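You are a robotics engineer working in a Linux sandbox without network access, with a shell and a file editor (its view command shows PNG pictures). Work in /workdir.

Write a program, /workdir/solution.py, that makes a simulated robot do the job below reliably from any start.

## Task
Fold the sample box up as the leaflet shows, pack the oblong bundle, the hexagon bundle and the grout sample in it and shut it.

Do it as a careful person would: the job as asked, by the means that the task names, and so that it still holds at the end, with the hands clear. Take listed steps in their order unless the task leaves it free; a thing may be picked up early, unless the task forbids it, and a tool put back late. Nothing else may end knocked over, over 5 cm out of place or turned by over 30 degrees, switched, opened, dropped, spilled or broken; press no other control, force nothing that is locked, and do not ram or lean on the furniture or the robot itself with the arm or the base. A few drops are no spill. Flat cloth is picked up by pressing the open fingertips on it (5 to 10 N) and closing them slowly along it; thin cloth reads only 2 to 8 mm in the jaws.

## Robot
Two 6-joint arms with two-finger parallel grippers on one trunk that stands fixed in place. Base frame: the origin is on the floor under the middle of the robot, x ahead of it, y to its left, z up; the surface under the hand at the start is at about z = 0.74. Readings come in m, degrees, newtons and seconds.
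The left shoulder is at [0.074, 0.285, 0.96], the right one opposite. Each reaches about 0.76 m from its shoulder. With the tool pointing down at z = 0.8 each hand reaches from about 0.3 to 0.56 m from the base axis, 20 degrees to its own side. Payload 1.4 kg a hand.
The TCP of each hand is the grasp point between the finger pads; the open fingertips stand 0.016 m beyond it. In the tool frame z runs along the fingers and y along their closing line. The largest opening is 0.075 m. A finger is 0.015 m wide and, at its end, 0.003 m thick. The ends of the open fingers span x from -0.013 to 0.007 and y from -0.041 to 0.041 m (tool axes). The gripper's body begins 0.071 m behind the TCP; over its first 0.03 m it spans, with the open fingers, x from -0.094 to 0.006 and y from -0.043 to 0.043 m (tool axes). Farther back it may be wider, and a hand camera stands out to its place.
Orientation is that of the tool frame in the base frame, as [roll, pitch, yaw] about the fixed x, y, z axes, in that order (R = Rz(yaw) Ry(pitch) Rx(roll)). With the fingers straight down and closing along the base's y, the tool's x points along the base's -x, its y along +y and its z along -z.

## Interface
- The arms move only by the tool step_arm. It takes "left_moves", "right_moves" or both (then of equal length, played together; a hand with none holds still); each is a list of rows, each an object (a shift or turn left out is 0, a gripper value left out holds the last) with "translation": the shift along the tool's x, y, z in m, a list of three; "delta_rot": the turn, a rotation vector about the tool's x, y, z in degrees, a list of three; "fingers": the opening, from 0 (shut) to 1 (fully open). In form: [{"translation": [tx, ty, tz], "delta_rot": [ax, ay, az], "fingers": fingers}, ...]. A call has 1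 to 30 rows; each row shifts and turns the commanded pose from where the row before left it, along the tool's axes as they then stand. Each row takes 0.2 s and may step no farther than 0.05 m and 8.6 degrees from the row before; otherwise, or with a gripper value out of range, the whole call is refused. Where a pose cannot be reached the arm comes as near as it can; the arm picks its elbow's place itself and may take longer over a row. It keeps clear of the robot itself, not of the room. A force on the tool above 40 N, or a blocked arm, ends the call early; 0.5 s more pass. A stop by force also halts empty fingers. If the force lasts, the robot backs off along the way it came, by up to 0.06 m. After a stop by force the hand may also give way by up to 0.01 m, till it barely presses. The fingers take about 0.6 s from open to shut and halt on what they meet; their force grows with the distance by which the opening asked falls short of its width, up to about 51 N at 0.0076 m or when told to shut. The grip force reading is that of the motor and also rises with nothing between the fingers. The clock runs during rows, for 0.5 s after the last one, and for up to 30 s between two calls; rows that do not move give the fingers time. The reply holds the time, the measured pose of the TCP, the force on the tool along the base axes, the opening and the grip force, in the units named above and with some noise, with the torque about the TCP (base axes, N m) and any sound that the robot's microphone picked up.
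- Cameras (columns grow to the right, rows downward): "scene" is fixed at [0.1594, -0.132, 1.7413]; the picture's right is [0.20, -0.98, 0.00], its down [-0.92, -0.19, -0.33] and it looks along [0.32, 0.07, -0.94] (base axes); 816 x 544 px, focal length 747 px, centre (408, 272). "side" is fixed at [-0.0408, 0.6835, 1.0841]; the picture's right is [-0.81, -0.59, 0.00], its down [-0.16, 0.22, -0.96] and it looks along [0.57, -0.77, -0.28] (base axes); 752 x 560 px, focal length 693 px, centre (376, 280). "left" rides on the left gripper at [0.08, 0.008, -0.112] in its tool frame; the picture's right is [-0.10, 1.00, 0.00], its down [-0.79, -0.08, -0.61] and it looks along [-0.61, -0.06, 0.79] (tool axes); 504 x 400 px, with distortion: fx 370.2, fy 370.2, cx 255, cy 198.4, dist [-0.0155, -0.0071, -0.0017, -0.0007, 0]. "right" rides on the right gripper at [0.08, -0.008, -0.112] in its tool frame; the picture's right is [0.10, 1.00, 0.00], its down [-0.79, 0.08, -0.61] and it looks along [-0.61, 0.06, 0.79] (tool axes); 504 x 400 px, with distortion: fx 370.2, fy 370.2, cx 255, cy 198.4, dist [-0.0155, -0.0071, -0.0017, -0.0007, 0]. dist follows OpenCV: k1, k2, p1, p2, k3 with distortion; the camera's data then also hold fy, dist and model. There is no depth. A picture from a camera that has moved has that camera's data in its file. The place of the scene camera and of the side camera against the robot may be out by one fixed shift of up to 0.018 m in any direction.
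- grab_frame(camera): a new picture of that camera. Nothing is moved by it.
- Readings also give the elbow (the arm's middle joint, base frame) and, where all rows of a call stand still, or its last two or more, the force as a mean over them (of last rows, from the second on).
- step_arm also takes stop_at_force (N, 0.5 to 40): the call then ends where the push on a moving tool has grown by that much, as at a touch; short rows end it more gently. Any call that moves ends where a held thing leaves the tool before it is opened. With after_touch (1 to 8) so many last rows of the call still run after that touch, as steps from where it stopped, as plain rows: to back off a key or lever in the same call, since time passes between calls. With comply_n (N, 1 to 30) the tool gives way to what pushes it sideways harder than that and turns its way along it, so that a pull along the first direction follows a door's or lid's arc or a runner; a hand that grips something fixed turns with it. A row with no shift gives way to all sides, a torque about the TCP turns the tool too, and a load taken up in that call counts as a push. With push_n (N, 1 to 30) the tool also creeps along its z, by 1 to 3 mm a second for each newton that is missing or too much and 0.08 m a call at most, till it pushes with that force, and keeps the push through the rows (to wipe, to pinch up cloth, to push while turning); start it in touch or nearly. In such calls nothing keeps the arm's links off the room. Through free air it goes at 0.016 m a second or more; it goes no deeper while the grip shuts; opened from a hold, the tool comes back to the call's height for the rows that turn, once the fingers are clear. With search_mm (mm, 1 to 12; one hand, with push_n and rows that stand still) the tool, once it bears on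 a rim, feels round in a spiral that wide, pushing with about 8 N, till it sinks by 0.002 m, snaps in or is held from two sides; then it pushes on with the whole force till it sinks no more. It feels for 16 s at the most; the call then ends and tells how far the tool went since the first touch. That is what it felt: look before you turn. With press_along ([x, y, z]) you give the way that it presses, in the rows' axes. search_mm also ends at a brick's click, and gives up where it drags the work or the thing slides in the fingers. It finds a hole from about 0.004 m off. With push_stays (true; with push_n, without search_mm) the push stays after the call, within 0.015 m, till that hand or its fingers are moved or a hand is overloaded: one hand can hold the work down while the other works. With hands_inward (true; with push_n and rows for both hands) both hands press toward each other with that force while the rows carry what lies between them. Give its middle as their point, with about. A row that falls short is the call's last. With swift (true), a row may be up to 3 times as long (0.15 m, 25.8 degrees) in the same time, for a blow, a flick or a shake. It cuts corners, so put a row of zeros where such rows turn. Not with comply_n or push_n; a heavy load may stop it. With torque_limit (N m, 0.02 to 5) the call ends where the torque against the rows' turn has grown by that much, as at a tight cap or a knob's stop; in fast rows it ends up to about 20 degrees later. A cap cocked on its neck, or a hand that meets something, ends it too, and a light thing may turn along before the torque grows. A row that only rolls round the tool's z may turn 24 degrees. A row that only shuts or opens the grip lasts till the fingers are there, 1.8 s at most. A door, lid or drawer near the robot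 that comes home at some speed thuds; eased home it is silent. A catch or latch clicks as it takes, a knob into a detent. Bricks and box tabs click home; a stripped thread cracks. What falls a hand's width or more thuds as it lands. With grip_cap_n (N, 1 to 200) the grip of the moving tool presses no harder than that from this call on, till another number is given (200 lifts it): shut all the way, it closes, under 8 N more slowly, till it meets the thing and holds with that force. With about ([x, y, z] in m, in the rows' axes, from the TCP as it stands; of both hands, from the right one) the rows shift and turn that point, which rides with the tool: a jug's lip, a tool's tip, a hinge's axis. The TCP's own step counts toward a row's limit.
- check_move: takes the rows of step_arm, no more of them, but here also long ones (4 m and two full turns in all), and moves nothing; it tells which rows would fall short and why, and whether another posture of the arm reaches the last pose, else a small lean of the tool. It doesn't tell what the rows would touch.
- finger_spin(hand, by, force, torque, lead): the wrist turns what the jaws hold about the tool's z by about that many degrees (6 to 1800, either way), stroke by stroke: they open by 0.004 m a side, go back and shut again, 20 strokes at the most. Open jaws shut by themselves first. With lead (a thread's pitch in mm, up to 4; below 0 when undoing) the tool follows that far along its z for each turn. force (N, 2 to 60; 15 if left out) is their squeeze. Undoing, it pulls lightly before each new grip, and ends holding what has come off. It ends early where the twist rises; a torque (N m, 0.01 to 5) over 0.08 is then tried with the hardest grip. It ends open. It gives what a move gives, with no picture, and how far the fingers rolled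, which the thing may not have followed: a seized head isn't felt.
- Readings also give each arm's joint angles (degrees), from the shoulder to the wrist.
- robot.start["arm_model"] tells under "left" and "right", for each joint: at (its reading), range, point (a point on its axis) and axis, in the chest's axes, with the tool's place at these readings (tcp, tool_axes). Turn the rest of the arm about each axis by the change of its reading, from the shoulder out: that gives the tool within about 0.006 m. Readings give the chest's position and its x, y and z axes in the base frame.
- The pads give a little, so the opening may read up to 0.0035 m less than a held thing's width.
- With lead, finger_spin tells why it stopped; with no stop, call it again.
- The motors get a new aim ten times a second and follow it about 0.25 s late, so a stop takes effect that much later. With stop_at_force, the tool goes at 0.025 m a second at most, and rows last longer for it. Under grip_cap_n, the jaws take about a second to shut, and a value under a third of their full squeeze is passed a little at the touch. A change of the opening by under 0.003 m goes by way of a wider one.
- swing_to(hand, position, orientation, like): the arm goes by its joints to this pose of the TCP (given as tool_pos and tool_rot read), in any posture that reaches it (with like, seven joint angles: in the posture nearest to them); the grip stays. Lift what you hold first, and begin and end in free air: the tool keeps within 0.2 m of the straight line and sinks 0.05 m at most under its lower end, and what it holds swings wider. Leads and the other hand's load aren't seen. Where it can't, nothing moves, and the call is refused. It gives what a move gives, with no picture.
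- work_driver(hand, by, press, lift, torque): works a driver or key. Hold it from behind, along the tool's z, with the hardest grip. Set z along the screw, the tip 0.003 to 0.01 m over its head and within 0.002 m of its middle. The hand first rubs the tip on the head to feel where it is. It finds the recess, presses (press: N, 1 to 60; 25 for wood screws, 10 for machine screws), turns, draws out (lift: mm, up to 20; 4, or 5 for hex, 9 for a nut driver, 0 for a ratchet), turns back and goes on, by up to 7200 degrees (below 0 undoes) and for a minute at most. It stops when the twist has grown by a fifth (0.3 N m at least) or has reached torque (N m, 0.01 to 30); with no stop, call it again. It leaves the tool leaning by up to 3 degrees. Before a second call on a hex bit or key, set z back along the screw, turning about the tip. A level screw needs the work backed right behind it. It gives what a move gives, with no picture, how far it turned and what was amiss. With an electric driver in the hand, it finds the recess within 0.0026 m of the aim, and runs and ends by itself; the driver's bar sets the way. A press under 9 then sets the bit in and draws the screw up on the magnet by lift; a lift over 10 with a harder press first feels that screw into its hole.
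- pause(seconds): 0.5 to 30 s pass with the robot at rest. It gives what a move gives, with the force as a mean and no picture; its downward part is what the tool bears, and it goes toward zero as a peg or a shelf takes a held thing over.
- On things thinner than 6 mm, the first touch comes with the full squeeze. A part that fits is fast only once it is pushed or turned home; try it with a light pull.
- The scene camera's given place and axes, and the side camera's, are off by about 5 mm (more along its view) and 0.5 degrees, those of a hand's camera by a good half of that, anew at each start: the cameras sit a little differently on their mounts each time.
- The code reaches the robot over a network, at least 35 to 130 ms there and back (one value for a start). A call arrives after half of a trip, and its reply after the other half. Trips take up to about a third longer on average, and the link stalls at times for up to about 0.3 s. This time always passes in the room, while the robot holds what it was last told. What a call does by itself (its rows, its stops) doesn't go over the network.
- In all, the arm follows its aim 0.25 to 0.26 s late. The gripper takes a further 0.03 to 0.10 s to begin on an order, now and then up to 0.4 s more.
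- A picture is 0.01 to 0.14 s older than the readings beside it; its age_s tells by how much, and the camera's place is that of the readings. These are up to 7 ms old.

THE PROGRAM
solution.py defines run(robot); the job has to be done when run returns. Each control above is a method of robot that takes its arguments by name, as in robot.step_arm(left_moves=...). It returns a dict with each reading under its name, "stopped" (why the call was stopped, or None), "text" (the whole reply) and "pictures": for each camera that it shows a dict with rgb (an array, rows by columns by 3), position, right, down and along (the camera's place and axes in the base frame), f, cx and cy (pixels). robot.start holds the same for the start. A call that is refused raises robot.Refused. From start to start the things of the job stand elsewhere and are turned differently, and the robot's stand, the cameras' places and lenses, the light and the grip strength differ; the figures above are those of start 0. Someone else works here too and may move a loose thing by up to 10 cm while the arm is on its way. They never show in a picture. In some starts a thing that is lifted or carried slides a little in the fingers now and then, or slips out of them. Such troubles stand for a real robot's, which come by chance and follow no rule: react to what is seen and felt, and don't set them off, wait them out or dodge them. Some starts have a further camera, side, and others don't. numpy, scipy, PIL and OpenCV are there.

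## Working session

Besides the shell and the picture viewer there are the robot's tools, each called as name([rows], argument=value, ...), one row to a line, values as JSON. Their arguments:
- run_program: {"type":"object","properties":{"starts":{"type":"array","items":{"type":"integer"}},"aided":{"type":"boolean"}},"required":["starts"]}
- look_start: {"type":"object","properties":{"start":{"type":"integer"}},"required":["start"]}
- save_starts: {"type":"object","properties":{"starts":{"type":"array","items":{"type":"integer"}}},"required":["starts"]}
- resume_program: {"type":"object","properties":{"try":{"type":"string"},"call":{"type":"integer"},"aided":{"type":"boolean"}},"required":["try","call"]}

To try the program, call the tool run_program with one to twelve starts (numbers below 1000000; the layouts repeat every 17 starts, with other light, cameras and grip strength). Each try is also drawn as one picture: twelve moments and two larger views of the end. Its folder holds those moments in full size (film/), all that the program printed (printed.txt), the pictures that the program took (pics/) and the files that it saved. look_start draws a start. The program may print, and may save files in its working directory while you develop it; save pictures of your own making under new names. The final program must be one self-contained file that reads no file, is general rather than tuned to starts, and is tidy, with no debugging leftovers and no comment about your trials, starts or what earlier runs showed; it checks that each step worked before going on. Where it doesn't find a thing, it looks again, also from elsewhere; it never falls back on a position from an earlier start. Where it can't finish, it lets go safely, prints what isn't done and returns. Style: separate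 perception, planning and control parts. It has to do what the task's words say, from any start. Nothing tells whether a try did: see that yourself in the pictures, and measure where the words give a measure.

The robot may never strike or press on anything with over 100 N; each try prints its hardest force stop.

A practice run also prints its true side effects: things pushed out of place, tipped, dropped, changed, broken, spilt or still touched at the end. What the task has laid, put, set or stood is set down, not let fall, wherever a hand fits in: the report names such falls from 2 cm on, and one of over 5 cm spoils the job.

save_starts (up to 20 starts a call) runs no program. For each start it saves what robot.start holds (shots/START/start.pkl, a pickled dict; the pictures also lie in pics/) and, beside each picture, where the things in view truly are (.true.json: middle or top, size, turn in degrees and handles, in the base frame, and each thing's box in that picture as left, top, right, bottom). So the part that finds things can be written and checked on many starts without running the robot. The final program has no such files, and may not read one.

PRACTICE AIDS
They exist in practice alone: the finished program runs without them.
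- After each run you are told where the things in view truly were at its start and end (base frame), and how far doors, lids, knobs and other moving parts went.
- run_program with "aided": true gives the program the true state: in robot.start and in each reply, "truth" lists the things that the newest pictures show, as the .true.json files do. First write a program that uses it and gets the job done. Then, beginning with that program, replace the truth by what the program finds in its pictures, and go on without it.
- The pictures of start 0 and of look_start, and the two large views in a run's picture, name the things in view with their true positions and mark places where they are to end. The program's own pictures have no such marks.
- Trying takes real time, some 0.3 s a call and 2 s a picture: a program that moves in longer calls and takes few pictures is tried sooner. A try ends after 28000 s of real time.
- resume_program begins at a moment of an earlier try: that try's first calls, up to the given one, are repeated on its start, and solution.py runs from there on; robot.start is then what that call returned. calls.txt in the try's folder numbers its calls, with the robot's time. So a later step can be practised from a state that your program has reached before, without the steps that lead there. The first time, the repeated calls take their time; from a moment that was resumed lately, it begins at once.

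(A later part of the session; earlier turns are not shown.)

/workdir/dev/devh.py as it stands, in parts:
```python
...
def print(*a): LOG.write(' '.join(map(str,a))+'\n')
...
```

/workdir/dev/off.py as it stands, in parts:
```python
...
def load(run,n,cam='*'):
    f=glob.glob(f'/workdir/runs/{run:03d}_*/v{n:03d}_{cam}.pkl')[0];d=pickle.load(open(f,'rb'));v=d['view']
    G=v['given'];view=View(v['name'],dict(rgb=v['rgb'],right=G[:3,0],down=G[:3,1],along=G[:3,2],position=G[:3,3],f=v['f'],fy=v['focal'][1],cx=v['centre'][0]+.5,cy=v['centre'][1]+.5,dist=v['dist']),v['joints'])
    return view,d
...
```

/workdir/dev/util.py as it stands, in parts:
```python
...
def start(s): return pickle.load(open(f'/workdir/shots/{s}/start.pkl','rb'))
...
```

```bash
cd /workdir/dev; cat devh.py devj.py e16.py off.py lg.sh calls.py mont.py draw.py
```

```text
import pickle, time
np.set_printoptions(precision=1,suppress=True,linewidth=200)
LOG=open('log.txt','w',buffering=1)
def print(*a): LOG.write(' '.join(map(str,a))+'\n')
TN={'front wall':'front','wall top':'top','inner wall':'inner','back wall':'back','lid flap':'flap','lid':'lid'}
for a,b in(('left','near'),('right','far')): TN.update({a+' side':b,a+' front ear':b+' front ear',a+' back ear':b+' back ear',a+' lid wing':b+' wing'})
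CALLS=open('calls.pkl','wb')
class Spy:
    """dev wrapper: counts calls, keeps truth and a record"""
    def __init__(s,robot):
        s.robot=robot;s.start=robot.start;s.Refused=robot.Refused;s.n=0;s.T={};s.fresh={};s.r=robot.start;s.note(robot.start);s.rig=None;s.pics=0
    def note(s,r):
        s.fresh={}
        for t in r.get('truth') or []:
            n=t['name'].replace('sample box ','');s.T[TN.get(n,n)]=t;s.fresh[TN.get(n,n)]=t
    def __getattr__(s,k):
        def f(**kw):
            r=getattr(s.robot,k)(**kw);s.n+=1
            if r.get('pictures'): s.note(r)
            if 'time_s' in r: s.r=r;pickle.dump((s.n,k,kw,{a:b for a,b in r.items() if a not in('pictures','text')}),CALLS);CALLS.flush()
            known=('time_s','tool_pos','tool_rot','force','torque','width','joint','elbow','chest','taken','stops so far')
            extra=[l for l in r['text'].split('\n') if not any(k in l.split(':')[0] for k in known)]
            if extra or r['stopped']: print('  >>',s.n,r['stopped'],extra)
            return r
        return f
def status(rig,tag='',*hands):
    B=inv(rig.belief.box())
    for h in hands or HANDS:
        H=rig.hands[h]
        if H.last is None: continue
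        print(f"{rig.robot.n} t={rig.robot.r['time_s']} {tag} {h[0]} tip",1000*apply(B@rig.tool(h),[0,0,TIP]),'miss',1000*B[:3,:3]@rig.miss(h),'dq',H.aimed-H.joints,'F',B[:3,:3]@H.force,'w %.1f'%(1000*H.width))
def overlay(belief,view,hidden=None):
    im=view.rgb.copy();o=Outline(belief,view,belief.mean,hidden)
    for p,r in zip(o.pixels,o.rim): cv2.circle(im,tuple(np.round(p).astype(int).tolist()),0,(255,0,0) if r else (0,255,0),-1)
    return im
def record(rig,view,before,ok,hidden=None):
    spy=rig.robot;b=rig.belief
    pickle.dump(dict(view={k:v for k,v in view.__dict__.items() if k in('name','joints','rgb','given','f','centre','focal','dist','size')},before=before,after=(b.mean,b.cov),truth=spy.fresh,hands={h:(H.joints,H.width,H.way) for h,H in rig.hands.items()},mounts=b.mounts),open(f'v{spy.n:03d}_{view.name}.pkl','wb'))
    cv2.imwrite(f'o{spy.n:03d}_{view.name}.jpg',overlay(b,view,hidden)[...,::-1],[cv2.IMWRITE_JPEG_QUALITY,92])
    t=spy.fresh.get('sample box')
    ang=' '.join(f"{''.join(w[0] for w in c.split()) if ' ' in c else c}={b.angle(c):.0f}"+(f"/{spy.fresh[c]['now']:.0f}" if c in spy.fresh else '') for c in CREASES if abs(b.angle(c))>1.5 or abs(spy.fresh.get(c,{}).get('now',0))>1.5)
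    print(spy.n,'LOOK',view.name,'ok' if ok else 'NO',b.get('box'),(t['centre'][:2],t['yaw'],t['tilt']) if t else '',ang)
def look(rig,*cams,cheat=True):
    for c in cams:
        v=rig.view(c);b=rig.belief
        if cheat:
            for k,t in rig.robot.fresh.items():
                if k in CREASES: b.reset(k,t['now'],0.3)
        before=(b.mean.copy(),b.cov.copy());ok=fit_box(b,v);record(rig,v,before,ok)
def lean(az,tilt):
    a,t=np.radians(az),np.radians(tilt)
    return np.array([-np.cos(a)*np.sin(t),-np.sin(a)*np.sin(t),-np.cos(t)])
def tipat(rig,p,along,xh,tip=(0,0,TIP)):
    B=rig.belief.box();R=B[:3,:3]@aim(along,xh)
    return pose(R,apply(B,p)-R@tip)
def begin(robot):
    rig=Rig(Spy(robot));b=rig.belief
    v=rig.view('scene',robot.start['pictures']['scene'])
    at,sc=find_blank(b,v);print('blank',at,sc);b.reset('box',at,[15,15,2]);print(fit_box(b,v),b.get('box'))
    for h in HANDS:
        v=rig.view(h,robot.start['pictures'][h]);print('fingers',fit_fingers(b,v,OPEN),b.get(h+' mount'));before=(b.mean.copy(),b.cov.copy());record(rig,v,before,fit_box(b,v))
    return rig

def tips(rig,h):
    T=inv(rig.belief.box())@rig.tool(h);w=rig.hands[h].width
    print('     tips',1000*apply(T,[0,w/2,TIP]),1000*apply(T,[0,-w/2,TIP]),'roll %.1f pitch %.1f'%tuple(np.degrees(np.arcsin(T[2,[1,0]]))),'err',rig.belief.joint_error(h),'grip',rig.robot.r[h+'_finger_force'])
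def close(rig,h,*more):
    b=rig.belief;b.loosen(h+' play',0.5);b.loosen('box',[1,1,.3]);look(rig,h,*more);tips(rig,h)

def say(o):
    if o is None: return '-'
    R=o.keys[1][:3,:3];return f"{o.hand[0]} c={o.cost:.2f} at={np.round(np.array(o.made_of[1] if isinstance(o.made_of,tuple) else o.made_of)*1000)} tilt={tilt_of(R):.0f} az={np.degrees(np.arctan2(-R[1,2],-R[0,2])):.0f} x={np.degrees(np.arctan2(R[1,0],R[0,0])):.0f}"
import os,glob
short=lambda c:''.join(w[0] for w in c.split()) if ' ' in c else c
class Dev(Job):
    def __init__(s,robot,resume=None):
        spy=Spy(robot)
        if resume:
            d=pickle.load(open(glob.glob('/workdir/runs/'+resume+'.pkl')[0],'rb'));spy.start=d['start']
        Job.__init__(s,spy);s.spy=spy
        if resume:
            s.belief.mean,s.belief.cov=d['belief'];spy.n,spy.T=d['spy'];s.__dict__.update(d['job'])
            for h,H in s.rig.hands.items():
                H.__dict__.update(d['hands'][h]);H.read(robot.start)
                if H.last is not None: H.last=Step(**H.last)
        else: s.begin()
    def save(s):
        hands={h:{k:(v.__dict__ if k=='last' and v is not None else v) for k,v in H.__dict__.items() if k!='arm'} for h,H in s.rig.hands.items()}
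        pickle.dump(dict(start=s.spy.start,belief=(s.belief.mean,s.belief.cov),spy=(s.spy.n,s.spy.T),hands=hands,job={k:getattr(s,k) for k in('things','table','leaflet')}),open(f'ck{s.spy.n}.pkl','wb'));print('CKPT',s.spy.n)
    def begin(s):
        rig,b=s.rig,s.belief;V=[rig.view(c,s.spy.start['pictures'][c]) for c in('scene','left','right')]
        at,sc=find_blank(b,V[0]);b.reset('box',at,[15,15,2]);fit_box(b,V[0])
        for v in V[1:]: fit_fingers(b,v,OPEN);fit_box(b,v)
        s.table,s.leaflet=find_site(b,V)[:2];s.cheat_things()
    def cheat_things(s): s.things={k:pose(turn(Z,s.spy.T[k]['yaw']),s.spy.T[k]['centre']) for k in ITEMS if k in s.spy.T}
    def look(s,*c): look(s.rig,*c);s.cheat_things()
    quiet=('down','nipped','rolled','held','outside')
    def check(s,tag):
        if tag in s.quiet: return
        T={}
        for h in HANDS: s.rig.view(h);T.update(s.spy.fresh)
        t=T.get('sample box',{});print('  CHECK',tag,t.get('centre'),t.get('yaw'),' '.join(f"{short(k)}={t['now']:.0f}" for k,t in sorted(T.items()) if k in CREASES and abs(t['now'])>1.5),s.rig.heard.replace('None',''),*(f'{h[0]}: w={1000*s.rig.hands[h].width:.1f} g={s.spy.r[h+"_finger_force"]} miss={1000*s.belief.box()[:3,:3].T@s.rig.miss(h)} Fz={s.rig.hands[h].force[2]}' for h in HANDS if s.rig.hands[h].last and s.rig.tool(h)[2,3]<TABLE+.1))
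    watch=()
    def trace(s,goal,end,lag,step,h):
        if not s.watch: return
        R=s.belief.box()[:3,:3].T;n=s.spy.n;T={}
        for c in (h,other(h)):
            if all(k in T for k in s.watch): break
            s.rig.view(c);T.update(s.spy.fresh)
        I=lambda v:' '.join('%.0f'%x for x in v)
        print(f'   {n} {goal*1000:.0f}/{end*1000:.0f} at',I(1000*apply(inv(s.belief.box())@s.rig.tool(h),step.at)),'FF',R@step.force,'miss',I(1000*R@s.rig.miss(h,step.at)),'w%.0f'%(1000*s.rig.hands[h].width),'|',I(T.get(k,{}).get('now',np.nan) for k in s.watch))
    def report(s,c,cost,w,h): print('PLAN',c,'%.2f'%cost,say(w),'|',say(h))
    def attempt(s,f,*a):
        try: f(*a);s.save();return True
        except Trouble as e: print('TROUBLE',e);[s.back_off(h) for h in sorted(HANDS,key=lambda h:-s.rig.tool(h)[2,3])];s.belief.loosen('box',[8,8,2]);s.look(*HANDS);s.save()
def at(x,y,yaw): return pose(turn(Z,yaw),[x,y,TABLE])
def slot():
    for k in range(99):
        try: os.mkdir('/tmp/slots/%d'%k);return k
        except FileExistsError: pass
def rest(j,tag=''): print('REST',tag,j.spy.n,j.spy.r['time_s'],{short(k):round(v) for k,v in j.belief.angles().items() if abs(v)>2})
def run(robot):
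    j=Dev(robot);k=slot();print('SLOT',k,os.getcwd());A=j.belief.angle
    most=(14,18,22,18)[k%4]
    for c in ('near','far'):
        for _ in range(2):
            if A(c)<78: j.attempt(j.fold,c,162,10,most)
        rest(j)
    j.attempt(j.slide,at(.375,.02,0))
    for c in ('near front ear','far front ear','near back ear','far back ear'):
        for _ in range(2):
            if A(c.split()[0])>60 and A(c)<68: j.attempt(j.turn_ear,c)
    rest(j)
    if min(A(c) for c in('near front ear','far front ear'))<65: return
    j.attempt(j.fold,'front',72,0)
    j.watch=CHAIN+('near','near front ear','far','far front ear')
    j.attempt(j.roll_front) or j.attempt(j.roll_front)
    j.watch=();rest(j)
    j.attempt(j.slide,at(.405,-.05,0))
    for c in ('near wing','far wing','flap'):
        for _ in range(2):
            if A(c)<78: j.attempt(j.fold,c,172 if c=='flap' else 165,8)
    rest(j)
    if min(A(c) for c in('near wing','far wing','flap'))<70: return
    j.attempt(j.lift_lid);rest(j)
    j.attempt(j.fold,'back',92,8);rest(j)
    if A('inner')>80 and A('front')>80:
        j.watch=('back','lid','flap','near wing','far wing')
        j.attempt(j.shut);rest(j)
import sys,glob,pickle;sys.path.insert(0,'/workdir/dev')
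from util import *
for f in('kin','model','shape','see','place','plan','ctl'): exec(open(f'/workdir/dev/{f}.py').read())
np.set_printoptions(precision=1,suppress=True,linewidth=200)
class R_:pass
def rig0(s):
    r=R_();r.start=start(s%17);return Rig(r)
def load(run,n,cam='*'):
    f=glob.glob(f'/workdir/runs/{run:03d}_*/v{n:03d}_{cam}.pkl')[0];d=pickle.load(open(f,'rb'));v=d['view']
    G=v['given'];view=View(v['name'],dict(rgb=v['rgb'],right=G[:3,0],down=G[:3,1],along=G[:3,2],position=G[:3,3],f=v['f'],fy=v['focal'][1],cx=v['centre'][0]+.5,cy=v['centre'][1]+.5,dist=v['dist']),v['joints'])
    return view,d
SITES=pickle.load(open('/workdir/dev/sites.pkl','rb'))
def scene0(s,at=None,free=False,**angles):
    rig=rig0(s);T=truth(s);t=T['sample box'];at=at or (*t['centre'][:2],t['yaw'])
    table,leaf=SITES[s];things={k:pose(turn(Z,T[k]['yaw']),T[k]['centre']) for k in ITEMS}
    if free: table=rectangle(0,1,-1,1);leaf=pose(p=(1.2,0,TABLE));things={}
    return Scene({h:rig.hands[h].arm for h in HANDS},np.array(rig.robot.start['pictures']['scene']['position']),table,leaf,things,pose(turn(Z,at[2]),[at[0],at[1],TABLE]),{**dict.fromkeys(CREASES,0.0),**{k.replace('_',' '):v for k,v in angles.items()}})
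def say(o):
    if o is None: return '-'
    R=o.keys[1][:3,:3];return f"{o.hand[0]} c={o.cost:.2f} at={np.round(np.array(o.made_of[1] if isinstance(o.made_of,tuple) else o.made_of)*1000)} tilt={tilt_of(R):.0f} az={np.degrees(np.arctan2(-R[1,2],-R[0,2])):.0f} x={np.degrees(np.arctan2(R[1,0],R[0,0])):.0f}"
#!/bin/bash
# lg.sh run_start : compact log
grep -v ' LOOK' /workdir/runs/$1/log.txt | grep -v CKPT | sed 's/\[0\.[0-9]*, [-0-9.]*, 0\.74[12]\] [-0-9.]* //; s/ g=[0-9.]*//g; s/  */ /g; s/\[ /[/g; s/ \]/]/g' | cut -c1-${2:-170}
import sys,pickle,glob
exec(open('/workdir/dev/off.py').read())
def calls(run):
    f=open(glob.glob(f'/workdir/runs/{run}*/calls.pkl')[0],'rb');out={}
    while 1:
        try: n,k,kw,r=pickle.load(f);out[n]=(k,kw,r)
        except EOFError: return out
if __name__=='__main__':
    C=calls(sys.argv[1])
    for n in range(int(sys.argv[2]),int(sys.argv[3])+1):
        if n in C:
            k,kw,r=C[n];print(n,k,{a:(len(b) if isinstance(b,list) else b) for a,b in kw.items()},r['time_s'],r['stopped'])
            for h in HANDS: print('    ',h[0],np.array(r[h+'_tool_pos'])*1000,r[h+'_tool_rot'],r[h+'_force'],r[h+'_joint angles'],r[h+'_width'])
import sys,glob
from PIL import Image,ImageDraw
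# mont.py run cols width name...
run=glob.glob('/workdir/runs/'+(sys.argv[1] if '_' in sys.argv[1] else '%03d_*'%int(sys.argv[1])))[0];cols=int(sys.argv[2]);w=int(sys.argv[3])
fs=[]
for n in sys.argv[4:]: fs+=sorted(glob.glob(f'{run}/pics/{n}*.png')+glob.glob(f'{run}/{n}*.png')+glob.glob(f'{run}/{n}*.jpg'))
h=int(w*.78);M=Image.new('RGB',(cols*w,-(-len(fs)//cols)*h))
for i,f in enumerate(fs):
    im=Image.open(f).convert('RGB');k=min(w/im.width,h/im.height);im=im.resize((int(im.width*k),int(im.height*k)),Image.LANCZOS);ImageDraw.Draw(im).text((3,3),f.split('/')[-1],fill=(255,255,0));M.paste(im,(i%cols*w,i//cols*h))
M.save('/tmp/m.png')
exec(open('/workdir/dev/off.py').read())
def panel(sc,title,boxes=None,S=330):
    im=np.full((330,380,3),255,np.uint8)
    P=lambda p:np.int32(np.stack([190-(np.array(p)[...,1]-0.05)*S,320-np.array(p)[...,0]*S],-1))
    cv2.fillPoly(im,[P(sc.table)],(250,225,200))
    cv2.fillPoly(im,[P(apply(sc.leaflet,at_height(rectangle(0,LEAFLET[0],-.21,.21),0)))],(150,150,150))
    cv2.fillPoly(im,[P(rectangle(-.1,.172,-.45,.45))],(90,90,90))
    for k,(B,ang) in enumerate(boxes or [(sc.box,sc.angles)]):
        F=panel_frames(ang)
        for n,(*_,ring) in PANELS.items(): cv2.polylines(im,[P(apply(B@F[n],at_height(ring,0)))],True,[(0,90,180),(0,0,255),(200,0,200),(200,100,0),(0,0,0),(0,200,200)][k%6])
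    for n,T in sc.things.items():
        a,b=ITEMS[n][:2]/2;cv2.fillPoly(im,[P(apply(T,at_height(rectangle(-a,a,-b,b),0)))],(0,140,0))
    for h in HANDS: cv2.circle(im,tuple(P(BASES[h]).tolist()),int(.48*S),(0,0,0))
    cv2.putText(im,title,(4,14),0,.5,(0,0,255));return im
def sheet(ims,cols=5):
    ims=ims+[np.zeros_like(ims[0])]*(-len(ims)%cols);cv2.imwrite('/tmp/m.png',np.vstack([np.hstack(ims[i:i+cols]) for i in range(0,len(ims),cols)]))
if __name__=='__main__': sheet([panel(scene0(s),str(s)) for s in range(17)])
```

```bash
cd /workdir/dev; sed -n 274,290p plan.py; cat util.py; ls ../runs/031_start17 | head -5; ls ../runs/031_start17/film; ./lg.sh 031_start17 150 | head -120
```

```text
def holders(scene, spots, states, workers):
    """Ways for the workers' other hand to press the box onto the table at one of these places."""
    hands = [hand for hand in HANDS if any(worker.hand != hand for worker in workers)]
    spots = at_height(spots, CARD)
    spots = spots[scene.on_table(apply(scene.box, spots)) > 0.02]
    axes, tips = np.repeat(HOLDS, len(spots), 0), np.tile(spots, (len(HOLDS), 1))
    lowest = np.repeat(np.einsum("nj,mj->nm", HOLDS[:, 2], SHUT_FINGERS).min(1), len(spots))
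    down = tool_poses(axes, tips - lowest[:, None] * Z)
    keys = np.stack([raised(down, HOVER)] + [down] * len(states), 1)
    checks = [(0, None, ())] + [(0, angles, ("table",)) for angles in states]
    found = options(scene, keys, checks, (tilt_of(axes) / 45) ** 2, tips, hands, count=90, tried=320, press=HOLD_PRESS)
    for option in found:
        option.balls = option.balls[:2 * len(option.balls) // len(checks)]
    return found


import json,pickle,numpy as np,cv2
from PIL import Image
def start(s): return pickle.load(open(f'/workdir/shots/{s}/start.pkl','rb'))
def truth(s):
    T={}
    for c in ['scene','left','right','side']:
        try:
            for t in json.load(open(f'/workdir/shots/{s}/pics/000_{c}.true.json'))['things']: T[t['name']]=t
        except Exception as e: pass
    return T
def proj(p,P):
    P=np.asarray(P,float)-np.array(p['position'])
    x=P@np.array(p['right']);y=P@np.array(p['down']);z=P@np.array(p['along'])
    x=x/z;y=y/z
    if 'dist' in p:
        k1,k2,p1,p2,k3=p['dist'];r=x*x+y*y;g=1+k1*r+k2*r*r+k3*r**3
        x,y=x*g+2*p1*x*y+p2*(r+2*x*x),y*g+p1*(r+2*y*y)+2*p2*x*y
    return np.stack([p['f']*x+p['cx'],p.get('fy',p['f'])*y+p['cy']],-1)
def ortho(p,c,yaw,ext,res=0.0005,z=0.743):
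    u=np.arange(ext[0],ext[1],res);v=np.arange(ext[3],ext[2],-res)
    U,V=np.meshgrid(u,v);a=np.radians(yaw)
    P=np.stack([c[0]+U*np.cos(a)-V*np.sin(a),c[1]+U*np.sin(a)+V*np.cos(a),np.full(U.shape,z)],-1)
    q=proj(p,P).astype(np.float32)
    return cv2.remap(p['rgb'],q[...,0],q[...,1],cv2.INTER_CUBIC)
calls.pkl
calls.txt
ck143.pkl
ck158.pkl
ck179.pkl
00_0s.png
01_44s.png
02_81s.png
03_108s.png
04_158s.png
05_223s.png
06_330s.png
07_458s.png
08_629s.png
09_741s.png
10_868s.png
11_980s.png
SLOT 0 /workdir/runs/031_start17
PLAN lift near 0.00 l c=0.00 at=[-72. 55. 3.] tilt=3 az=-180 x=90 | -
PLAN lift near 0.00 l c=0.00 at=[-72. 55. 3.] tilt=3 az=-180 x=90 | -
PLAN near 0.65 r c=0.24 at=0.0 tilt=16 az=-158 x=92 | l c=0.07 at=[25. 60. 3.] tilt=12 az=30 x=149
 CHECK over near=142 nbe=-15 nfe=-16 l: w=0.1 miss=[1.5 -4.5 4.7] Fz=11.2 r: w=0.2 miss=[9.3 4.7 -2.9] Fz=15.7
REST 71 115.1 {'near': 85, 'nfe': -8, 'nbe': -8}
PLAN lift far 0.00 l c=0.78 at=[72. 55. 3.] tilt=8 az=67 x=90 | -
PLAN lift far 0.00 l c=0.86 at=[72. 55. 3.] tilt=8 az=67 x=90 | -
PLAN far 0.65 l c=0.53 at=55.0 tilt=32 az=68 x=174 | r c=0.00 at=[-25. 30. 3.] tilt=0 az=-180 x=120
 CHECK over far=63 near=85 nbe=-8 nfe=-8 l: w=0.0 miss=[4.1 -4. 1.6] Fz=-2.2 r: w=0.2 miss=[0.7 0.3 -1.6] Fz=15.3
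 CHECK over far=144 fbe=-21 ffe=-21 near=85 nbe=-8 nfe=-8 l: w=0.0 miss=[-5.1 -5.6 -2.9] Fz=11.5 r: w=0.2 miss=[0.9 -0.4 -1.6] Fz=14.4
REST 143 229.7 {'near': 85, 'nfe': -8, 'nbe': -8, 'far': 87, 'ffe': -12, 'fbe': -12}
PLAN slide 0.00 r c=0.00 at=[-122. -55. 0.] tilt=5 az=-180 x=-90 | -
 CHECK pinched far=86 fbe=-12 ffe=-12 near=85 nbe=-8 nfe=-8 r: w=2.2 miss=[-2. -1.5 -0.2] Fz=0.5
PLAN near front ear 150 lead 44 1.31 r c=0.24 at=[-121. -116. 0.] tilt=5 az=-129 x=126 | l c=0.07 at=[-50. 165. 3.] tilt=12 az=60 x=-151
 CHECK pinched fbe=-12 near=88 nbe=-8 nfe=36 l: w=0.0 miss=[2.9 -2. 2.2] Fz=8.6 r: w=2.5 miss=[1.9 3.5 1.2] Fz=1.0
 CHECK turned [0.376, 0.01, 0.743] -2.0 fbe=-12 near=88 nbe=-8 nfe=150 l: w=0.0 miss=[2.6 -2.6 2.3] Fz=10.4 r: w=2.1 miss=[1.2 1. -1.5] Fz=3.0
 CHECK back ffe=-12 near=91 nbe=-8 nfe=86 l: w=0.0 miss=[2.8 -2.3 2.2] Fz=11.2 r: w=2.1 miss=[0.7 3.3 0.7] Fz=0.7
PLAN far front ear 150 lead 0 1.05 r c=0.91 at=[121. -116. 0.] tilt=11 az=-60 x=-79 | l c=0.07 at=[50. 110. 3.] tilt=12 az=150 x=-149
 CHECK pinched far=87 fbe=-12 ffe=-11 nbe=-8 nfe=85 l: w=0.0 miss=[3.7 -0.6 3.2] Fz=11.2 r: w=2.3 miss=[1.2 0.6 4.3] Fz=-0.4
 CHECK turned [0.375, 0.01, 0.743] -2.0 far=87 fbe=-12 ffe=150 nbe=-8 nfe=85 l: w=0.0 miss=[4.3 -0.6 3.3] Fz=10.8 r: w=2.3 miss=[-0.2 -0.1 0.8] Fz=-0.
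 CHECK back far=91 fbe=-12 ffe=85 nbe=-8 nfe=85 l: w=0.0 miss=[3.5 -1.1 3.3] Fz=10.5 r: w=2.3 miss=[-0.6 1.9 2.] Fz=-0.5
PLAN near back ear 150 lead 22 0.84 l c=0.23 at=[-121. 116. 0.] tilt=10 az=101 x=-104 | r c=0.00 at=[-50. -165. 3.] tilt=0 az=-180 x=180
 CHECK pinched fbe=-12 ffe=85 near=88 nbe=14 nfe=85 l: w=2.7 miss=[1.2 -0.7 1.2] Fz=1.1 r: w=0.1 miss=[-0.1 0.7 0.1] Fz=11.2
 CHECK turned far=87 fbe=-12 ffe=85 near=87 nbe=150 nfe=85 l: w=2.2 miss=[2.4 1.2 0.6] Fz=-1.6 r: w=0.1 miss=[-0.6 1.5 -0.3] Fz=11.9
 CHECK back fbe=-12 ffe=85 near=91 nbe=85 nfe=85 l: w=2.2 miss=[1.6 -1.1 0.9] Fz=-0.9 r: w=0.1 miss=[-0.3 1.2 -0.2] Fz=12.4
PLAN far back ear 150 lead 0 1.05 l c=0.76 at=[121. 116. 0.] tilt=16 az=68 x=79 | r c=0.00 at=[50. -165. 3.] tilt=0 az=-180 x=180
 CHECK pinched far=86 fbe=-12 ffe=85 nbe=85 nfe=85 l: w=2.2 miss=[0.2 0.2 1.1] Fz=0.6 r: w=0.1 miss=[-0.7 1.5 -0.3] Fz=13.1
 CHECK turned far=86 fbe=150 ffe=85 near=86 nbe=85 nfe=85 l: w=2.2 miss=[0.5 0.5 1.6] Fz=-0.2 r: w=0.1 miss=[-0.6 1.2 -0.3] Fz=13.1
 CHECK back far=91 fbe=85 ffe=85 nbe=85 nfe=85 l: w=2.2 miss=[-0.8 -1.1 0.2] Fz=-1.1 r: w=0.1 miss=[-0.7 1.3 -0.2] Fz=13.3
REST 247 418.4 {'near': 86, 'nfe': 85, 'nbe': 85, 'far': 87, 'ffe': 85, 'fbe': 85}
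PLAN lift front 0.00 r c=1.17 at=[-15. -118. 3.] tilt=8 az=-157 x=180 | -
PLAN lift front 0.00 r c=1.12 at=[-15. -118. 3.] tilt=8 az=-157 x=180 | -
PLAN front 0.66 r c=0.39 at=15.0 tilt=16 az=-90 x=180 | l c=0.23 at=[25. 30. 3.] tilt=0 az=-180 x=180
 CHECK over far=83 fbe=84 ffe=86 front=73 inner=17 near=85 nbe=84 nfe=87 top=18 l: w=0.0 miss=[0.8 -0.8 2.1] Fz=11.1
PLAN roll 1.16 r c=0.61 at=-15.0 tilt=22 az=-90 x=180 | l c=0.55 at=[0. 60. 3.] tilt=12 az=150 x=-149
 314 9/176 at -17 -150 62 FF [-0. 0.2 -0.1] miss 2 1 -0 w64 | 40 9 10 85 85 83 85
 316 18/176 at -16 -143 67 FF [-0. 0.4 -0.2] miss 1 2 -1 w64 | 44 9 10 85 85 83 85
 318 27/176 at -16 -134 73 FF [0. 0.8 -0.4] miss 1 1 -1 w64 | 49 10 11 85 85 83 85
 320 36/176 at -16 -126 77 FF [0. 1. -0.5] miss 1 0 -1 w64 | 53 11 12 85 85 83 85
 322 45/176 at -17 -119 81 FF [0. 1.2 -0.6] miss 2 1 1 w64 | 58 11 12 85 85 83 85
 324 54/176 at -16 -111 84 FF [0. 1.4 -0.7] miss 1 -0 2 w64 | 64 11 12 85 86 83 85
 326 63/176 at -17 -103 86 FF [-0. 1.5 -0.7] miss 2 1 3 w64 | 68 11 12 85 86 83 86
 328 72/176 at -17 -96 88 FF [-0. 1.6 -0.7] miss 2 2 2 w64 | 73 12 12 84 87 83 86
 330 81/176 at -17 -86 89 FF [-0. 1.9 -0.9] miss 2 1 2 w64 | 79 12 12 84 88 83 88
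 332 90/176 at -17 -75 88 FF [-0.1 2. -1.2] miss 2 -1 2 w64 | 86 12 12 84 89 83 89
 334 99/176 at -16 -68 87 FF [-0.1 1.9 -1.4] miss 1 1 2 w64 | 90 13 13 84 91 83 91
 336 108/176 at -16 -62 85 FF [-0.1 1.9 -2.] miss 1 3 1 w64 | 91 19 18 84 92 83 92
 338 117/176 at -17 -56 80 FF [-0.1 2.1 -2.9] miss 2 3 0 w64 | 91 26 23 84 97 82 95
 340 125/176 at -16 -50 73 FF [-0.1 2. -3.9] miss 1 2 -0 w64 | 91 39 24 84 99 82 96
 342 134/176 at -16 -48 64 FF [-0.1 1.5 -4.8] miss 1 1 -0 w64 | 91 53 24 84 99 83 97
 344 143/176 at -16 -46 57 FF [-0.1 1.3 -5.] miss 1 1 -2 w58 | 91 61 29 84 98 84 98
 346 152/176 at -16 -46 51 FF [-0.1 1.5 -5.3] miss 1 -0 -5 w49 | 91 62 40 86 97 85 97
 348 158/176 at -16 -42 41 FF [-0.1 1.9 -6.2] miss 1 -5 -1 w44 | 90 70 49 87 94 87 94
 350 165/176 at -16 -46 33 FF [-0. 1.3 -5.9] miss 1 -2 1 w38 | 90 81 48 88 92 88 92
 352 174/176 at -16 -52 27 FF [-0. 1.2 -5.8] miss 1 -0 -0 w30 | 88 89 56 89 90 89 90
 354 176/176 at -16 -53 24 FF [-0. 1.2 -5.8] miss 1 -1 0 w30 | 88 89 58 89 90 89 90
 CHECK tucked far=89 fbe=84 ffe=90 front=88 inner=56 near=89 nbe=84 nfe=90 top=88 l: w=0.0 miss=[4.2 -2.4 3.3] Fz=11.5 r: w=30.1 miss=[0.9 -1. 0.5] Fz
 CHECK squeezed [0.375, 0.01, 0.743] -2.0 far=90 fbe=84 ffe=90 front=89 inner=65 near=90 nbe=84 nfe=90 top=95 l: w=0.0 miss=[4.4 -2.7 3.] Fz=13.4 r: w
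 CHECK rocked far=89 fbe=84 ffe=90 front=90 inner=110 near=88 nbe=84 nfe=90 top=70 l: w=0.0 miss=[4.8 -4.2 3.5] Fz=8.5 r: w=8.5 miss=[-0.8 -1.9 -5.7] 
 CHECK capped far=89 fbe=84 ffe=90 front=90 inner=109 near=88 nbe=84 nfe=90 top=72 l: w=0.0 miss=[4.8 -4.2 3.6] Fz=10.1 r: w=8.8 miss=[0.8 -2.5 -5.5] 
 >> 367 None ['heard: click, click']
 CHECK wiped far=89 fbe=84 ffe=90 front=90 inner=100 near=89 nbe=84 nfe=90 top=81 l: w=0.0 miss=[4.6 -4.4 3.6] Fz=9.7 r: w=8.9 miss=[0.5 -1.3 -2.7] Fz
 CHECK capped far=89 fbe=84 ffe=90 front=90 inner=100 near=89 nbe=84 nfe=90 top=81 l: w=0.0 miss=[4.7 -4.4 3.7] Fz=11.2 r: w=9.1 miss=[0.5 -2.3 -4.1] 
 CHECK wiped far=89 fbe=84 ffe=90 front=90 inner=100 near=89 nbe=84 nfe=90 top=81 l: w=0.0 miss=[4.7 -4.4 3.7] Fz=9.8 r: w=9.2 miss=[0.5 -1.6 -1.6] Fz
 CHECK capped far=89 fbe=84 ffe=90 front=90 inner=100 near=89 nbe=84 nfe=90 top=81 l: w=0.0 miss=[4.8 -4.4 3.7] Fz=12.0 r: w=9.1 miss=[0.5 -2.2 -2.6] 
 CHECK wiped far=89 fbe=84 ffe=90 front=90 inner=99 near=89 nbe=84 nfe=90 top=82 l: w=0.0 miss=[4.7 -4.4 3.7] Fz=9.6 r: w=9.2 miss=[1.3 0.1 5.3] Fz=27
 CHECK open far=89 fbe=84 ffe=90 front=90 inner=98 near=89 nbe=84 nfe=90 top=81 l: w=0.0 miss=[4.8 -4.5 3.7] Fz=11.7 r: w=30.1 miss=[0.6 -1.4 3.3] Fz=
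REST 391 579.2 {'front': 90, 'top': 81, 'inner': 98, 'near': 89, 'nfe': 90, 'nbe': 84, 'far': 89, 'ffe': 90, 'fbe': 84}
PLAN slide 0.00 l c=0.00 at=[-122. 0. 0.] tilt=1 az=-180 x=90 | -
 CHECK pinched far=89 fbe=84 ffe=90 front=90 inner=98 near=89 nbe=84 nfe=90 top=81 l: w=2.3 miss=[-0.8 2.6 0.5] Fz=0.2
PLAN lift near wing 0.00 l c=0.00 at=[-60. 224. 3.] tilt=3 az=-180 x=90 | -
PLAN lift near wing 0.00 l c=0.00 at=[-60. 224. 3.] tilt=3 az=-180 x=90 | -
PLAN near wing 1.63 r c=0.63 at=200.0 tilt=24 az=-112 x=-86 | l c=0.28 at=[20. 225. 3.] tilt=24 az=60 x=-85
 CHECK over far=89 fbe=84 inner=98 near=89 nbe=84 nfe=90 nw=172 l: w=0.0 miss=[2.5 -1.7 3.8] Fz=11.2 r: w=0.0 miss=[-0.4 2.3 1.4] Fz=4.8
PLAN lift far wing 0.00 l c=1.22 at=[60. 248. 3.] tilt=8 az=-67 x=90 | -
PLAN lift far wing 0.00 l c=1.43 at=[60. 248. 3.] tilt=14 az=-78 x=89 | -
PLAN lift far wing 0.00 l c=1.56 at=[60. 248. 3.] tilt=14 az=-78 x=89 | -
PLAN lift far wing 0.00 l c=1.72 at=[60. 248. 3.] tilt=14 az=-78 x=89 | -
TROUBLE the far wing did not come up
PLAN lift far wing 0.00 l c=1.99 at=[60. 248. 3.] tilt=14 az=-78 x=89 | -
PLAN lift far wing 0.00 - | -
TROUBLE no way to lift the far wing
PLAN lift flap 0.00 l c=0.00 at=[-45. 258. 3.] tilt=3 az=90 x=180 | -
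PLAN lift flap 0.00 l c=0.00 at=[-45. 258. 3.] tilt=3 az=90 x=180 | -
PLAN flap 0.52 l c=0.21 at=-45.0 tilt=16 az=90 x=180 | r c=0.31 at=[-48. 178. 3.] tilt=12 az=-120 x=150
 CHECK over far=89 fbe=84 fw=5 flap=172 inner=98 near=89 nbe=84 nfe=90 nw=103 l: w=0.2 miss=[3. -5.1 1.8] Fz=5.7 r: w=0.0 miss=[2. 1.1 -0.8] Fz=14.7
REST 610 978.2 {'front': 89, 'top': 81, 'inner': 98, 'flap': 103, 'near': 89, 'nfe': 90, 'nbe': 84, 'nw': 103, 'far': 89, 'ffe': 90, 'fbe': 84, 'fw': 
```

View /workdir/start0/pics/000_scene.png

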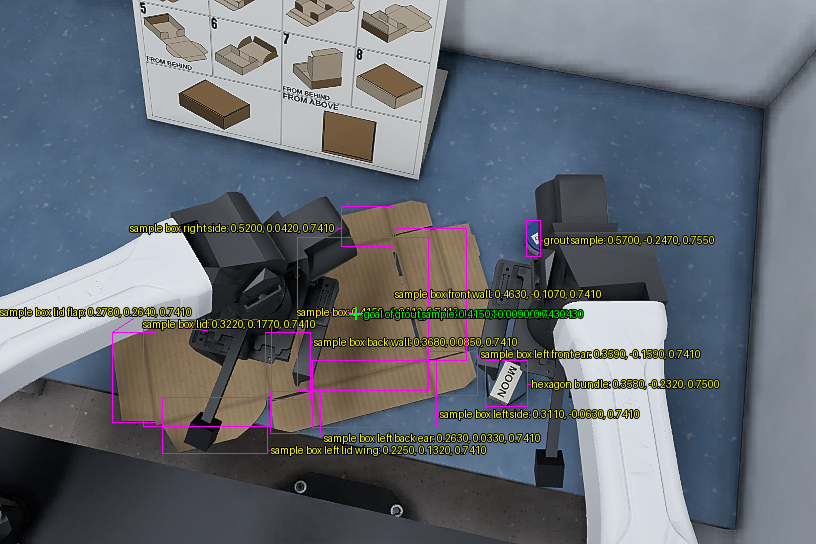

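```bash
cd /workdir/dev; python3 calls.py 031_start0 20 23; grep -n '>>' ../runs/031_start*/log.txt | cut -c1-330 | head -40; grep -l check_move e*.py exp_base.py
```

```text
20 step_arm {'left_moves': 5} 45.6 None
     l [409.   50.2 757.8] [-169.1, -4.2, 176.5] [-0.4, -0.3, 10.1] [28.6, 55.8, 0.0, 75.6, 47.7, 78.4, 25.7] 0.0
     r [270.5 -84.3 833.9] [168.3, -6.2, 118.5] [1.5, 0.0, -0.2] [34.7, 5.3, 0.0, 137.7, 24.7, 85.2, 97.4] 0.0
21 step_arm {'right_moves': 3, 'left_moves': 3} 46.8 None
     l [409.   50.2 757.9] [-169.1, -4.2, 176.5] [-0.8, -0.9, 9.7] [28.6, 55.8, 0.0, 75.6, 47.7, 78.4, 25.6] 0.0
     r [271.1 -83.6 764.1] [168.4, -6.2, 118.6] [-0.6, 0.5, 1.3] [34.8, 19.8, 0.0, 142.4, 5.6, 85.3, 97.3] 0.0
22 step_arm {'right_moves': 3, 'left_moves': 3} 48.2 stopped in row 3 (right hand): the force on the tool passed its limit at 40 N (the readings are from after the stop); the commanded pose is now the measured one
     l [406.4  47.7 762.1] [-168.1, -4.9, 176.4] [0.7, -0.3, 0.4] [28.7, 55.5, 0.0, 75.4, 48.4, 77.2, 25.7] 0.0
     r [274.8 -81.6 755.5] [167.7, -6.2, 118.6] [1.7, 1.8, 1.0] [34.7, 22.1, 0.0, 142.4, 2.5, 85.3, 97.3] 0.0139
23 step_arm {'right_moves': 7} 50.2 None
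     l [406.6  47.8 761.8] [-168.2, -4.8, 176.4] [-0.1, 0.8, 0.2] [28.7, 55.5, 0.0, 75.4, 48.3, 77.3, 25.7] 0.0
     r [273.5 -85.  833.9] [168.4, -5.8, 118.4] [-0.5, -1.0, -0.8] [34.5, 5.7, 0.0, 137.1, 25.0, 85.6, 97.2] 0.04
../runs/031_start0/log.txt:11:  >> 22 stopped in row 3 (right hand): the force on the tool passed its limit at 40 N (the readings are from after the stop); the commanded pose is now the measured one ['stopped in row 3 (right hand): the force on the tool passed its limit at 40 N (the readings are from after the stop); the command
../runs/031_start17/log.txt:134:  >> 367 None ['heard: click, click']
../runs/031_start34/log.txt:31:  >> 92 stopped in row 1 (left hand): the force on the tool passed its limit at 40 N (the readings are from after the stop); the commanded pose is now the measured one ['stopped in row 1 (left hand): the force on the tool passed its limit at 40 N (the readings are from after the stop); the commande
../runs/031_start34/log.txt:90:  >> 256 None ["left hand out of reach, approached as far as the arm can: row 6 (row 6: the arm would meet the robot's body; short by 0.011 m and 4.0 degrees)"]
../runs/031_start34/log.txt:97:  >> 261 None ["left hand out of reach, approached as far as the arm can: row 5 (row 5: the arm would meet the robot's body; short by 0.005 m and 0.0 degrees)"]
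../runs/031_start34/log.txt:108:  >> 269 None ['right hand out of reach, approached as far as the arm can: row 15 (row 15: the arm would meet the other arm; short by 0.008 m and 4.0 degrees)']
../runs/031_start34/log.txt:110:  >> 270 None ['right hand out of reach, approached as far as the arm can: row 4 (row 4: the arm would meet the other arm; short by 0.02 m and 1.0 degrees)']
../runs/031_start34/log.txt:115:  >> 274 stopped in row 2 (left hand): the arm was blocked (arm near the other arm); the commanded pose is now the measured one ['stopped in row 2 (left hand): the arm was blocked (arm near the other arm); the commanded pose is now the measured one']
../runs/031_start34/log.txt:117:  >> 275 None ['right hand out of reach, approached as far as the arm can: row 5 (row 5: the arm would meet the other arm; short by 0.006 m and 0.0 degrees)', 'the left forearm leant on something, up to 6 N']
../runs/031_start34/log.txt:122:  >> 279 None ['left hand out of reach, approached as far as the arm can: row 2 (row 2: the arm would meet the other arm; short by 0.017 m and 1.0 degrees)', 'right hand out of reach, approached as far as the arm can: row 2 (row 2: the arm would meet the other arm; short by 0.009 m and 3.0 degrees
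../runs/031_start34/log.txt:124:  >> 280 None ['right hand out of reach, approached as far as the arm can: row 4 (row 4: the arm would meet the other arm; short by 0.02 m and 1.0 degrees)']
../runs/031_start34/log.txt:129:  >> 284 None ['left hand out of reach, approached as far as the arm can: row 3 (row 3: the arm would meet the other arm; short by 0.016 m and 1.0 degrees)']
../runs/031_start34/log.txt:131:  >> 285 None ['right hand out of reach, approached as far as the arm can: row 4 (row 4: the arm would meet the other arm; short by 0.017 m and 1.0 degrees)']
../runs/031_start34/log.txt:136:  >> 289 None ['left hand out of reach, approached as far as the arm can: row 3 (row 3: the arm would meet the other arm; short by 0.014 m and 1.0 degrees)']
../runs/031_start34/log.txt:138:  >> 290 None ['right hand out of reach, approached as far as the arm can: row 4 (row 4: the arm would meet the other arm; short by 0.017 m and 1.0 degrees)']
../runs/031_start51/log.txt:90:  >> 267 None ["left hand out of reach, approached as far as the arm can: row 5 (row 5: the arm would meet the robot's body; short by 0.011 m and 4.0 degrees)"]
../runs/031_start51/log.txt:92:  >> 268 None ["left hand out of reach, approached as far as the arm can: row 5 (row 5: the arm would meet the robot's body; short by 0.005 m and 0.0 degrees)"]
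../runs/031_start51/log.txt:98:  >> 272 None ["left hand out of reach, approached as far as the arm can: row 4 (row 4: the arm would meet the robot's body; short by 0.012 m and 1.0 degrees)"]
../runs/031_start51/log.txt:104:  >> 276 None ["left hand out of reach, approached as far as the arm can: row 4 (row 4: the arm would meet the robot's body; short by 0.012 m and 0.0 degrees)"]
../runs/031_start51/log.txt:110:  >> 280 None ['right hand out of reach, approached as far as the arm can: row 14 (row 14: the arm would meet the other arm; short by 0.018 m and 7.0 degrees)']
../runs/031_start51/log.txt:112:  >> 281 None ['right hand out of reach, approached as far as the arm can: row 4 (row 4: the arm would meet the other arm; short by 0.017 m and 1.0 degrees)']
../runs/031_start51/log.txt:117:  >> 285 None ['the left forearm leant on something, up to 4 N']
../runs/031_start51/log.txt:121:  >> 295 stopped in row 2 (left hand): the force on the tool passed its limit at 40 N (the readings are from after the stop); the commanded pose is now the measured one ['stopped in row 2 (left hand): the force on the tool passed its limit at 40 N (the readings are from after the stop); the comman
e11.py
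```

```bash
cd /workdir/dev; sed -n 1,16p ../runs/031_start0/log.txt | cut -c1-200; python3 calls.py 031_start34 90 93; ls ../runs/031_start0/pics | sed -n 8,24p | tr '\n' ' '; python3 - <<'E'
import pickle
s=pickle.load(open('/workdir/shots/0/start.pkl','rb'));print(s['arm_model']['left']['range'])
E
grep -n check_move e11.py | cut -c1-300; grep -rh -i "check" ../runs/02[0-4]*/log.txt ../runs/02[0-4]*/printed.txt 2>/dev/null | grep -v CHECK | head -5 | cut -c1-400
```

```text
SLOT 2 /workdir/runs/031_start0
PLAN lift near 0.00 l c=0.00 at=[-72.  55.   3.] tilt=3 az=-180 x=90 | -
2 LOOK right ok [419.8  -7.5  26.7] ([0.415, -0.011], 27.0, 0) 
3 LOOK left ok [419.3  -6.8  26.7] ([0.415, -0.011], 27.0, 0) 
5 LOOK left ok [418.   -5.5  26.8] ([0.415, -0.011], 27.0, 0) 
14 LOOK left ok [416.5  -5.8  26.8] ([0.413, -0.012], 26.0, 0) near=13/13
15 LOOK right ok [415.8  -7.   26.9] ([0.413, -0.012], 26.0, 0) near=13/13
PLAN near 0.67 r c=0.28 at=0.0 tilt=16 az=-158 x=92 | l c=0.07 at=[25. 60.  3.] tilt=12 az=30 x=149
17 LOOK right ok [415.7  -7.3  26.9] ([0.413, -0.012], 26.0, 0) near=13/13
18 LOOK left ok [413.8  -5.8  27.3] ([0.413, -0.012], 26.0, 0) near=13/13
  >> 22 stopped in row 3 (right hand): the force on the tool passed its limit at 40 N (the readings are from after the stop); the commanded pose is now the measured one ['stopped in row 3 (right hand)
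TROUBLE a move was stopped: stopped in row 3 (right hand): the force on the tool passed its limit at 40 N (the readings are from after the stop); the commanded pose is now the measured one
25 LOOK left ok [426.7   6.   28.8] ([0.435, 0.004], 29.0, 0) near=13/13
26 LOOK right ok [432.4   9.7  29.5] ([0.435, 0.004], 29.0, 0) near=13/13
CKPT 26
PLAN near 0.72 r c=0.23 at=0.0 tilt=16 az=180 x=90 | l c=0.07 at=[25. 60.  3.] tilt=12 az=30 x=149
90 step_arm {'left_moves': 3, 'right_moves': 3} 160.6 None
     l [530.8 117.2 776.6] [-149.0, -7.6, -156.4] [-1.8, 0.6, 1.2] [9.1, 61.9, 0.0, 65.1, 40.9, 60.4, 38.0] 0.0
     r [379.    1.9 759.6] [-177.8, -2.0, 149.6] [1.3, 0.9, 14.3] [37.7, 55.7, 0.0, 74.1, 53.0, 89.0, 68.0] 0.0
91 step_arm {'left_moves': 3, 'right_moves': 3} 161.9 None
     l [530.7 115.5 763.5] [-148.9, -7.7, -156.6] [2.6, 0.6, -0.2] [9.3, 63.5, 0.0, 65.2, 39.1, 60.2, 38.1] 0.0
     r [379.    1.9 759.6] [-177.8, -2.0, 149.6] [1.1, 1.0, 14.3] [37.7, 55.7, 0.0, 74.1, 52.9, 89.0, 68.0] 0.0
92 step_arm {'left_moves': 1, 'right_moves': 1} 162.9 stopped in row 1 (left hand): the force on the tool passed its limit at 40 N (the readings are from after the stop); the commanded pose is now the measured one
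     l [525.  108.4 762.9] [-147.6, -8.6, -157.3] [-0.6, -0.4, 0.0] [9.8, 63.1, 0.0, 67.0, 37.6, 58.7, 38.5] 0.0139
     r [376.9   4.1 762.5] [-178.1, -3.1, 149.5] [-0.2, 0.7, -0.4] [37.7, 55.5, 0.0, 74.0, 53.4, 87.8, 68.0] 0.0
93 step_arm {'right_moves': 7} 165.0 None
     l [524.8 108.7 762.7] [-147.7, -8.6, -157.2] [-1.0, -0.2, 0.0] [9.8, 63.1, 0.0, 67.0, 37.6, 58.7, 38.5] 0.0
     r [377.6   3.7 835.5] [-177.9, -2.6, 149.7] [-0.7, -0.4, -1.2] [37.8, 49.3, 0.0, 67.9, 65.7, 88.3, 67.9] 0.0
000_side.png 003_right.json 003_right.png 004_left.json 004_left.png 006_left.json 006_left.png 018_left.json 018_left.png 019_right.json 019_right.png 022_right.json 022_right.png 023_left.json 023_left.png 032_left.json 032_left.png [[-148.0, 173.0], [-88.0, 118.0], [0.0, 0.0], [2.0, 175.0], [-88.0, 88.0], [2.0, 178.0], [-118.0, 118.0]]
19:        try: r=robot.check_move(**{k+'_moves':[row(cur[k],w[0]),row(*w)] for k,w in W.items()})
```

```bash
cd /workdir; grep -rhoE "passed its limit at [0-9]+ N" runs/*/log.txt runs/*/printed.txt runs/*/calls.txt 2>/dev/null | sort | uniq -c; cat runs/031_start0/printed.txt | head; ls runs/031_start0 | grep -v -E '^(v|o|ck)[0-9]'; sed -n 20,25p runs/031_start0/calls.txt | cut -c1-300; sed -n 15,24p dev/e11.py | cut -c1-400; grep -rl "fall short\|would fall\|reaches" runs/0*/log.txt runs/0*/printed.txt | head -3
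```

```text
     19 passed its limit at 40 N
      2 passed its limit at 42 N
      2 passed its limit at 43 N
      2 passed its limit at 45 N
calls.pkl
calls.txt
film
film.png
log.txt
pics
printed.txt
solution.py
20 45.6 s step_arm
21 46.8 s step_arm
22 48.2 s step_arm
23 50.2 s step_arm
24 52.2 s step_arm
25 52.2 s grab_frame
            h=HANDS[rng.integers(2)];o=HANDS[h=='left'];s=1 if h=='left' else -1
            O=pose(ori(),[rng.uniform(0.3,0.5),rng.uniform(-0.1,0.1),0.76]);B=pose(ori(),O[:3,3]+rng.uniform(-0.03,0.03,3));A=shifted(B,turn(Z,rng.uniform(-50,50))@[0,s*0.3,0])
            if not(ok(o,O) and ok(h,A,B,blend(A,B,.5))): continue
            W={h:[A,B],o:[O,O]}
        try: r=robot.check_move(**{k+'_moves':[row(cur[k],w[0]),row(*w)] for k,w in W.items()})
        except robot.Refused as e: r={'text':'REFUSED '+str(e)}
        out.append((h,W,r['text']))
    pickle.dump(out,open('probe.pkl','wb'));print(len(out))
runs/012_start9/log.txt
runs/002_start0/printed.txt
```

```bash
cd /workdir; python3 - <<'E'
import pickle,glob,collections,re
f=glob.glob('runs/*/probe.pkl');print(f)
out=pickle.load(open(f[0],'rb'))
seen={}
for h,W,t in out:
    k=re.sub(r'[-0-9.]+','#',t)[:200];seen.setdefault(k,[0,t])[0]+=1
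for k,(n,t) in sorted(seen.items(),key=lambda x:-x[1][0])[:6]: print(n,t[:420],'\n')
E
python3 dev/calls.py 031_start34 255 257; sed -n 86,100p runs/031_start34/log.txt | cut -c1-160
```

```text
['runs/017_start9/probe.pkl']
106 right hand would fall short: row 2 (row 2: the arm would meet the robot's body; short by 0.115 m and 0.0 degrees; no clear posture reaches the last pose from here) 

95 left hand would fall short: row 2 (row 2: the arm would meet the robot's body; short by 0.134 m and 0.0 degrees; no clear posture reaches the last pose from here) 

74 left hand would fall short: row 2 (row 2: the arm would meet the other arm; short by 0.232 m and 0.0 degrees; another posture of the arm reaches the last pose) 

39 right hand would fall short: row 2 (row 2: the arm would meet the other arm; short by 0.037 m and 0.0 degrees; no clear posture reaches the last pose from here; it does with the tool turned by [24.0, 17.0, 3.0] degrees about the base axes) 

30 right hand would fall short: row 2 (row 2: the arm would meet the other arm; short by 0.091 m and 0.0 degrees; another posture of the arm reaches the last pose) 

26 left hand would fall short: row 1, 2 (row 1: the arm would meet the robot's body; short by 0.009 m and 0.0 degrees; another posture of the arm reaches the last pose) 

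255 step_arm {'left_moves': 30, 'right_moves': 30} 425.6 None
     l [ 220.2   30.8 1054.1] [126.4, -27.0, 62.7] [-0.7, -3.1, 0.8] [89.4, -1.4, 0.0, 112.0, 54.8, 146.9, -49.6] 0.048
     r [ 387.4 -148.   838.8] [179.1, 14.9, 179.4] [1.8, 0.9, -1.6] [24.5, 22.4, 0.0, 110.1, 33.5, 95.4, 24.3] 0.075
256 step_arm {'left_moves': 6, 'right_moves': 6} 427.4 None
     l [ 187.8   28.1 1095.8] [123.4, -41.4, 50.9] [0.8, 0.6, -0.9] [98.7, -6.7, 0.0, 113.9, 57.9, 154.7, -62.9] 0.048
     r [ 377.2 -147.7  838. ] [178.1, 18.5, 179.0] [0.0, -0.1, -0.3] [25.7, 18.0, 0.0, 117.0, 27.5, 96.5, 25.3] 0.075
257 step_arm {'left_moves': 5} 429.1 None
     l [ 188.    30.3 1120. ] [123.5, -41.6, 50.8] [-0.7, -0.1, -0.1] [98.6, -7.2, 0.0, 108.9, 63.6, 154.8, -62.9] 0.0749
     r [ 377.2 -147.7  838.1] [178.1, 18.5, 179.1] [1.0, 0.1, 0.4] [25.7, 18.0, 0.0, 117.0, 27.5, 96.5, 25.3] 0.075
254 LOOK right ok [375.7  21.7   0.7] ([0.378, 0.014], -1.0, 0) near=88/88 nfe=85/85 nbe=85/85 far=87/87 ffe=84/84 fbe=85/85
CKPT 254
REST  254 416.6 {'near': 88, 'nfe': 85, 'nbe': 85, 'far': 87, 'ffe': 84, 'fbe': 85}
PLAN lift front 0.00 r c=1.29 at=[   8. -118.    3.] tilt=21 az=-172 x=179 | -
  >> 256 None ["left hand out of reach, approached as far as the arm can: row 6 (row 6: the arm would meet the robot's body; short by 0.011 m and 4.0 degrees)"]
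TROUBLE a move was stopped: out of reach
259 LOOK left ok [374.6  20.6   0.7] ([0.378, 0.014], -1.0, 0) near=88/88 nfe=85/85 nbe=85/85 far=87/87 ffe=84/84 fbe=85/85
260 LOOK right ok [375.4  22.4   0.7] ([0.378, 0.014], -1.0, 0) near=88/88 nfe=85/85 nbe=85/85 far=87/87 ffe=84/84 fbe=85/85
CKPT 260
PLAN roll inf - | -
TROUBLE no way to reach the front wall
  >> 261 None ["left hand out of reach, approached as far as the arm can: row 5 (row 5: the arm would meet the robot's body; short by 0.005 m and 0.0 degrees)"]
263 LOOK left ok [375.3  22.5   0.7] ([0.378, 0.014], -1.0, 0) near=88/88 nfe=85/85 nbe=85/85 far=87/87 ffe=84/84 fbe=85/85
264 LOOK right ok [375.4  22.6   0.7] ([0.378, 0.014], -1.0, 0) near=88/88 nfe=85/85 nbe=85/85 far=87/87 ffe=84/84 fbe=85/85
CKPT 264
```

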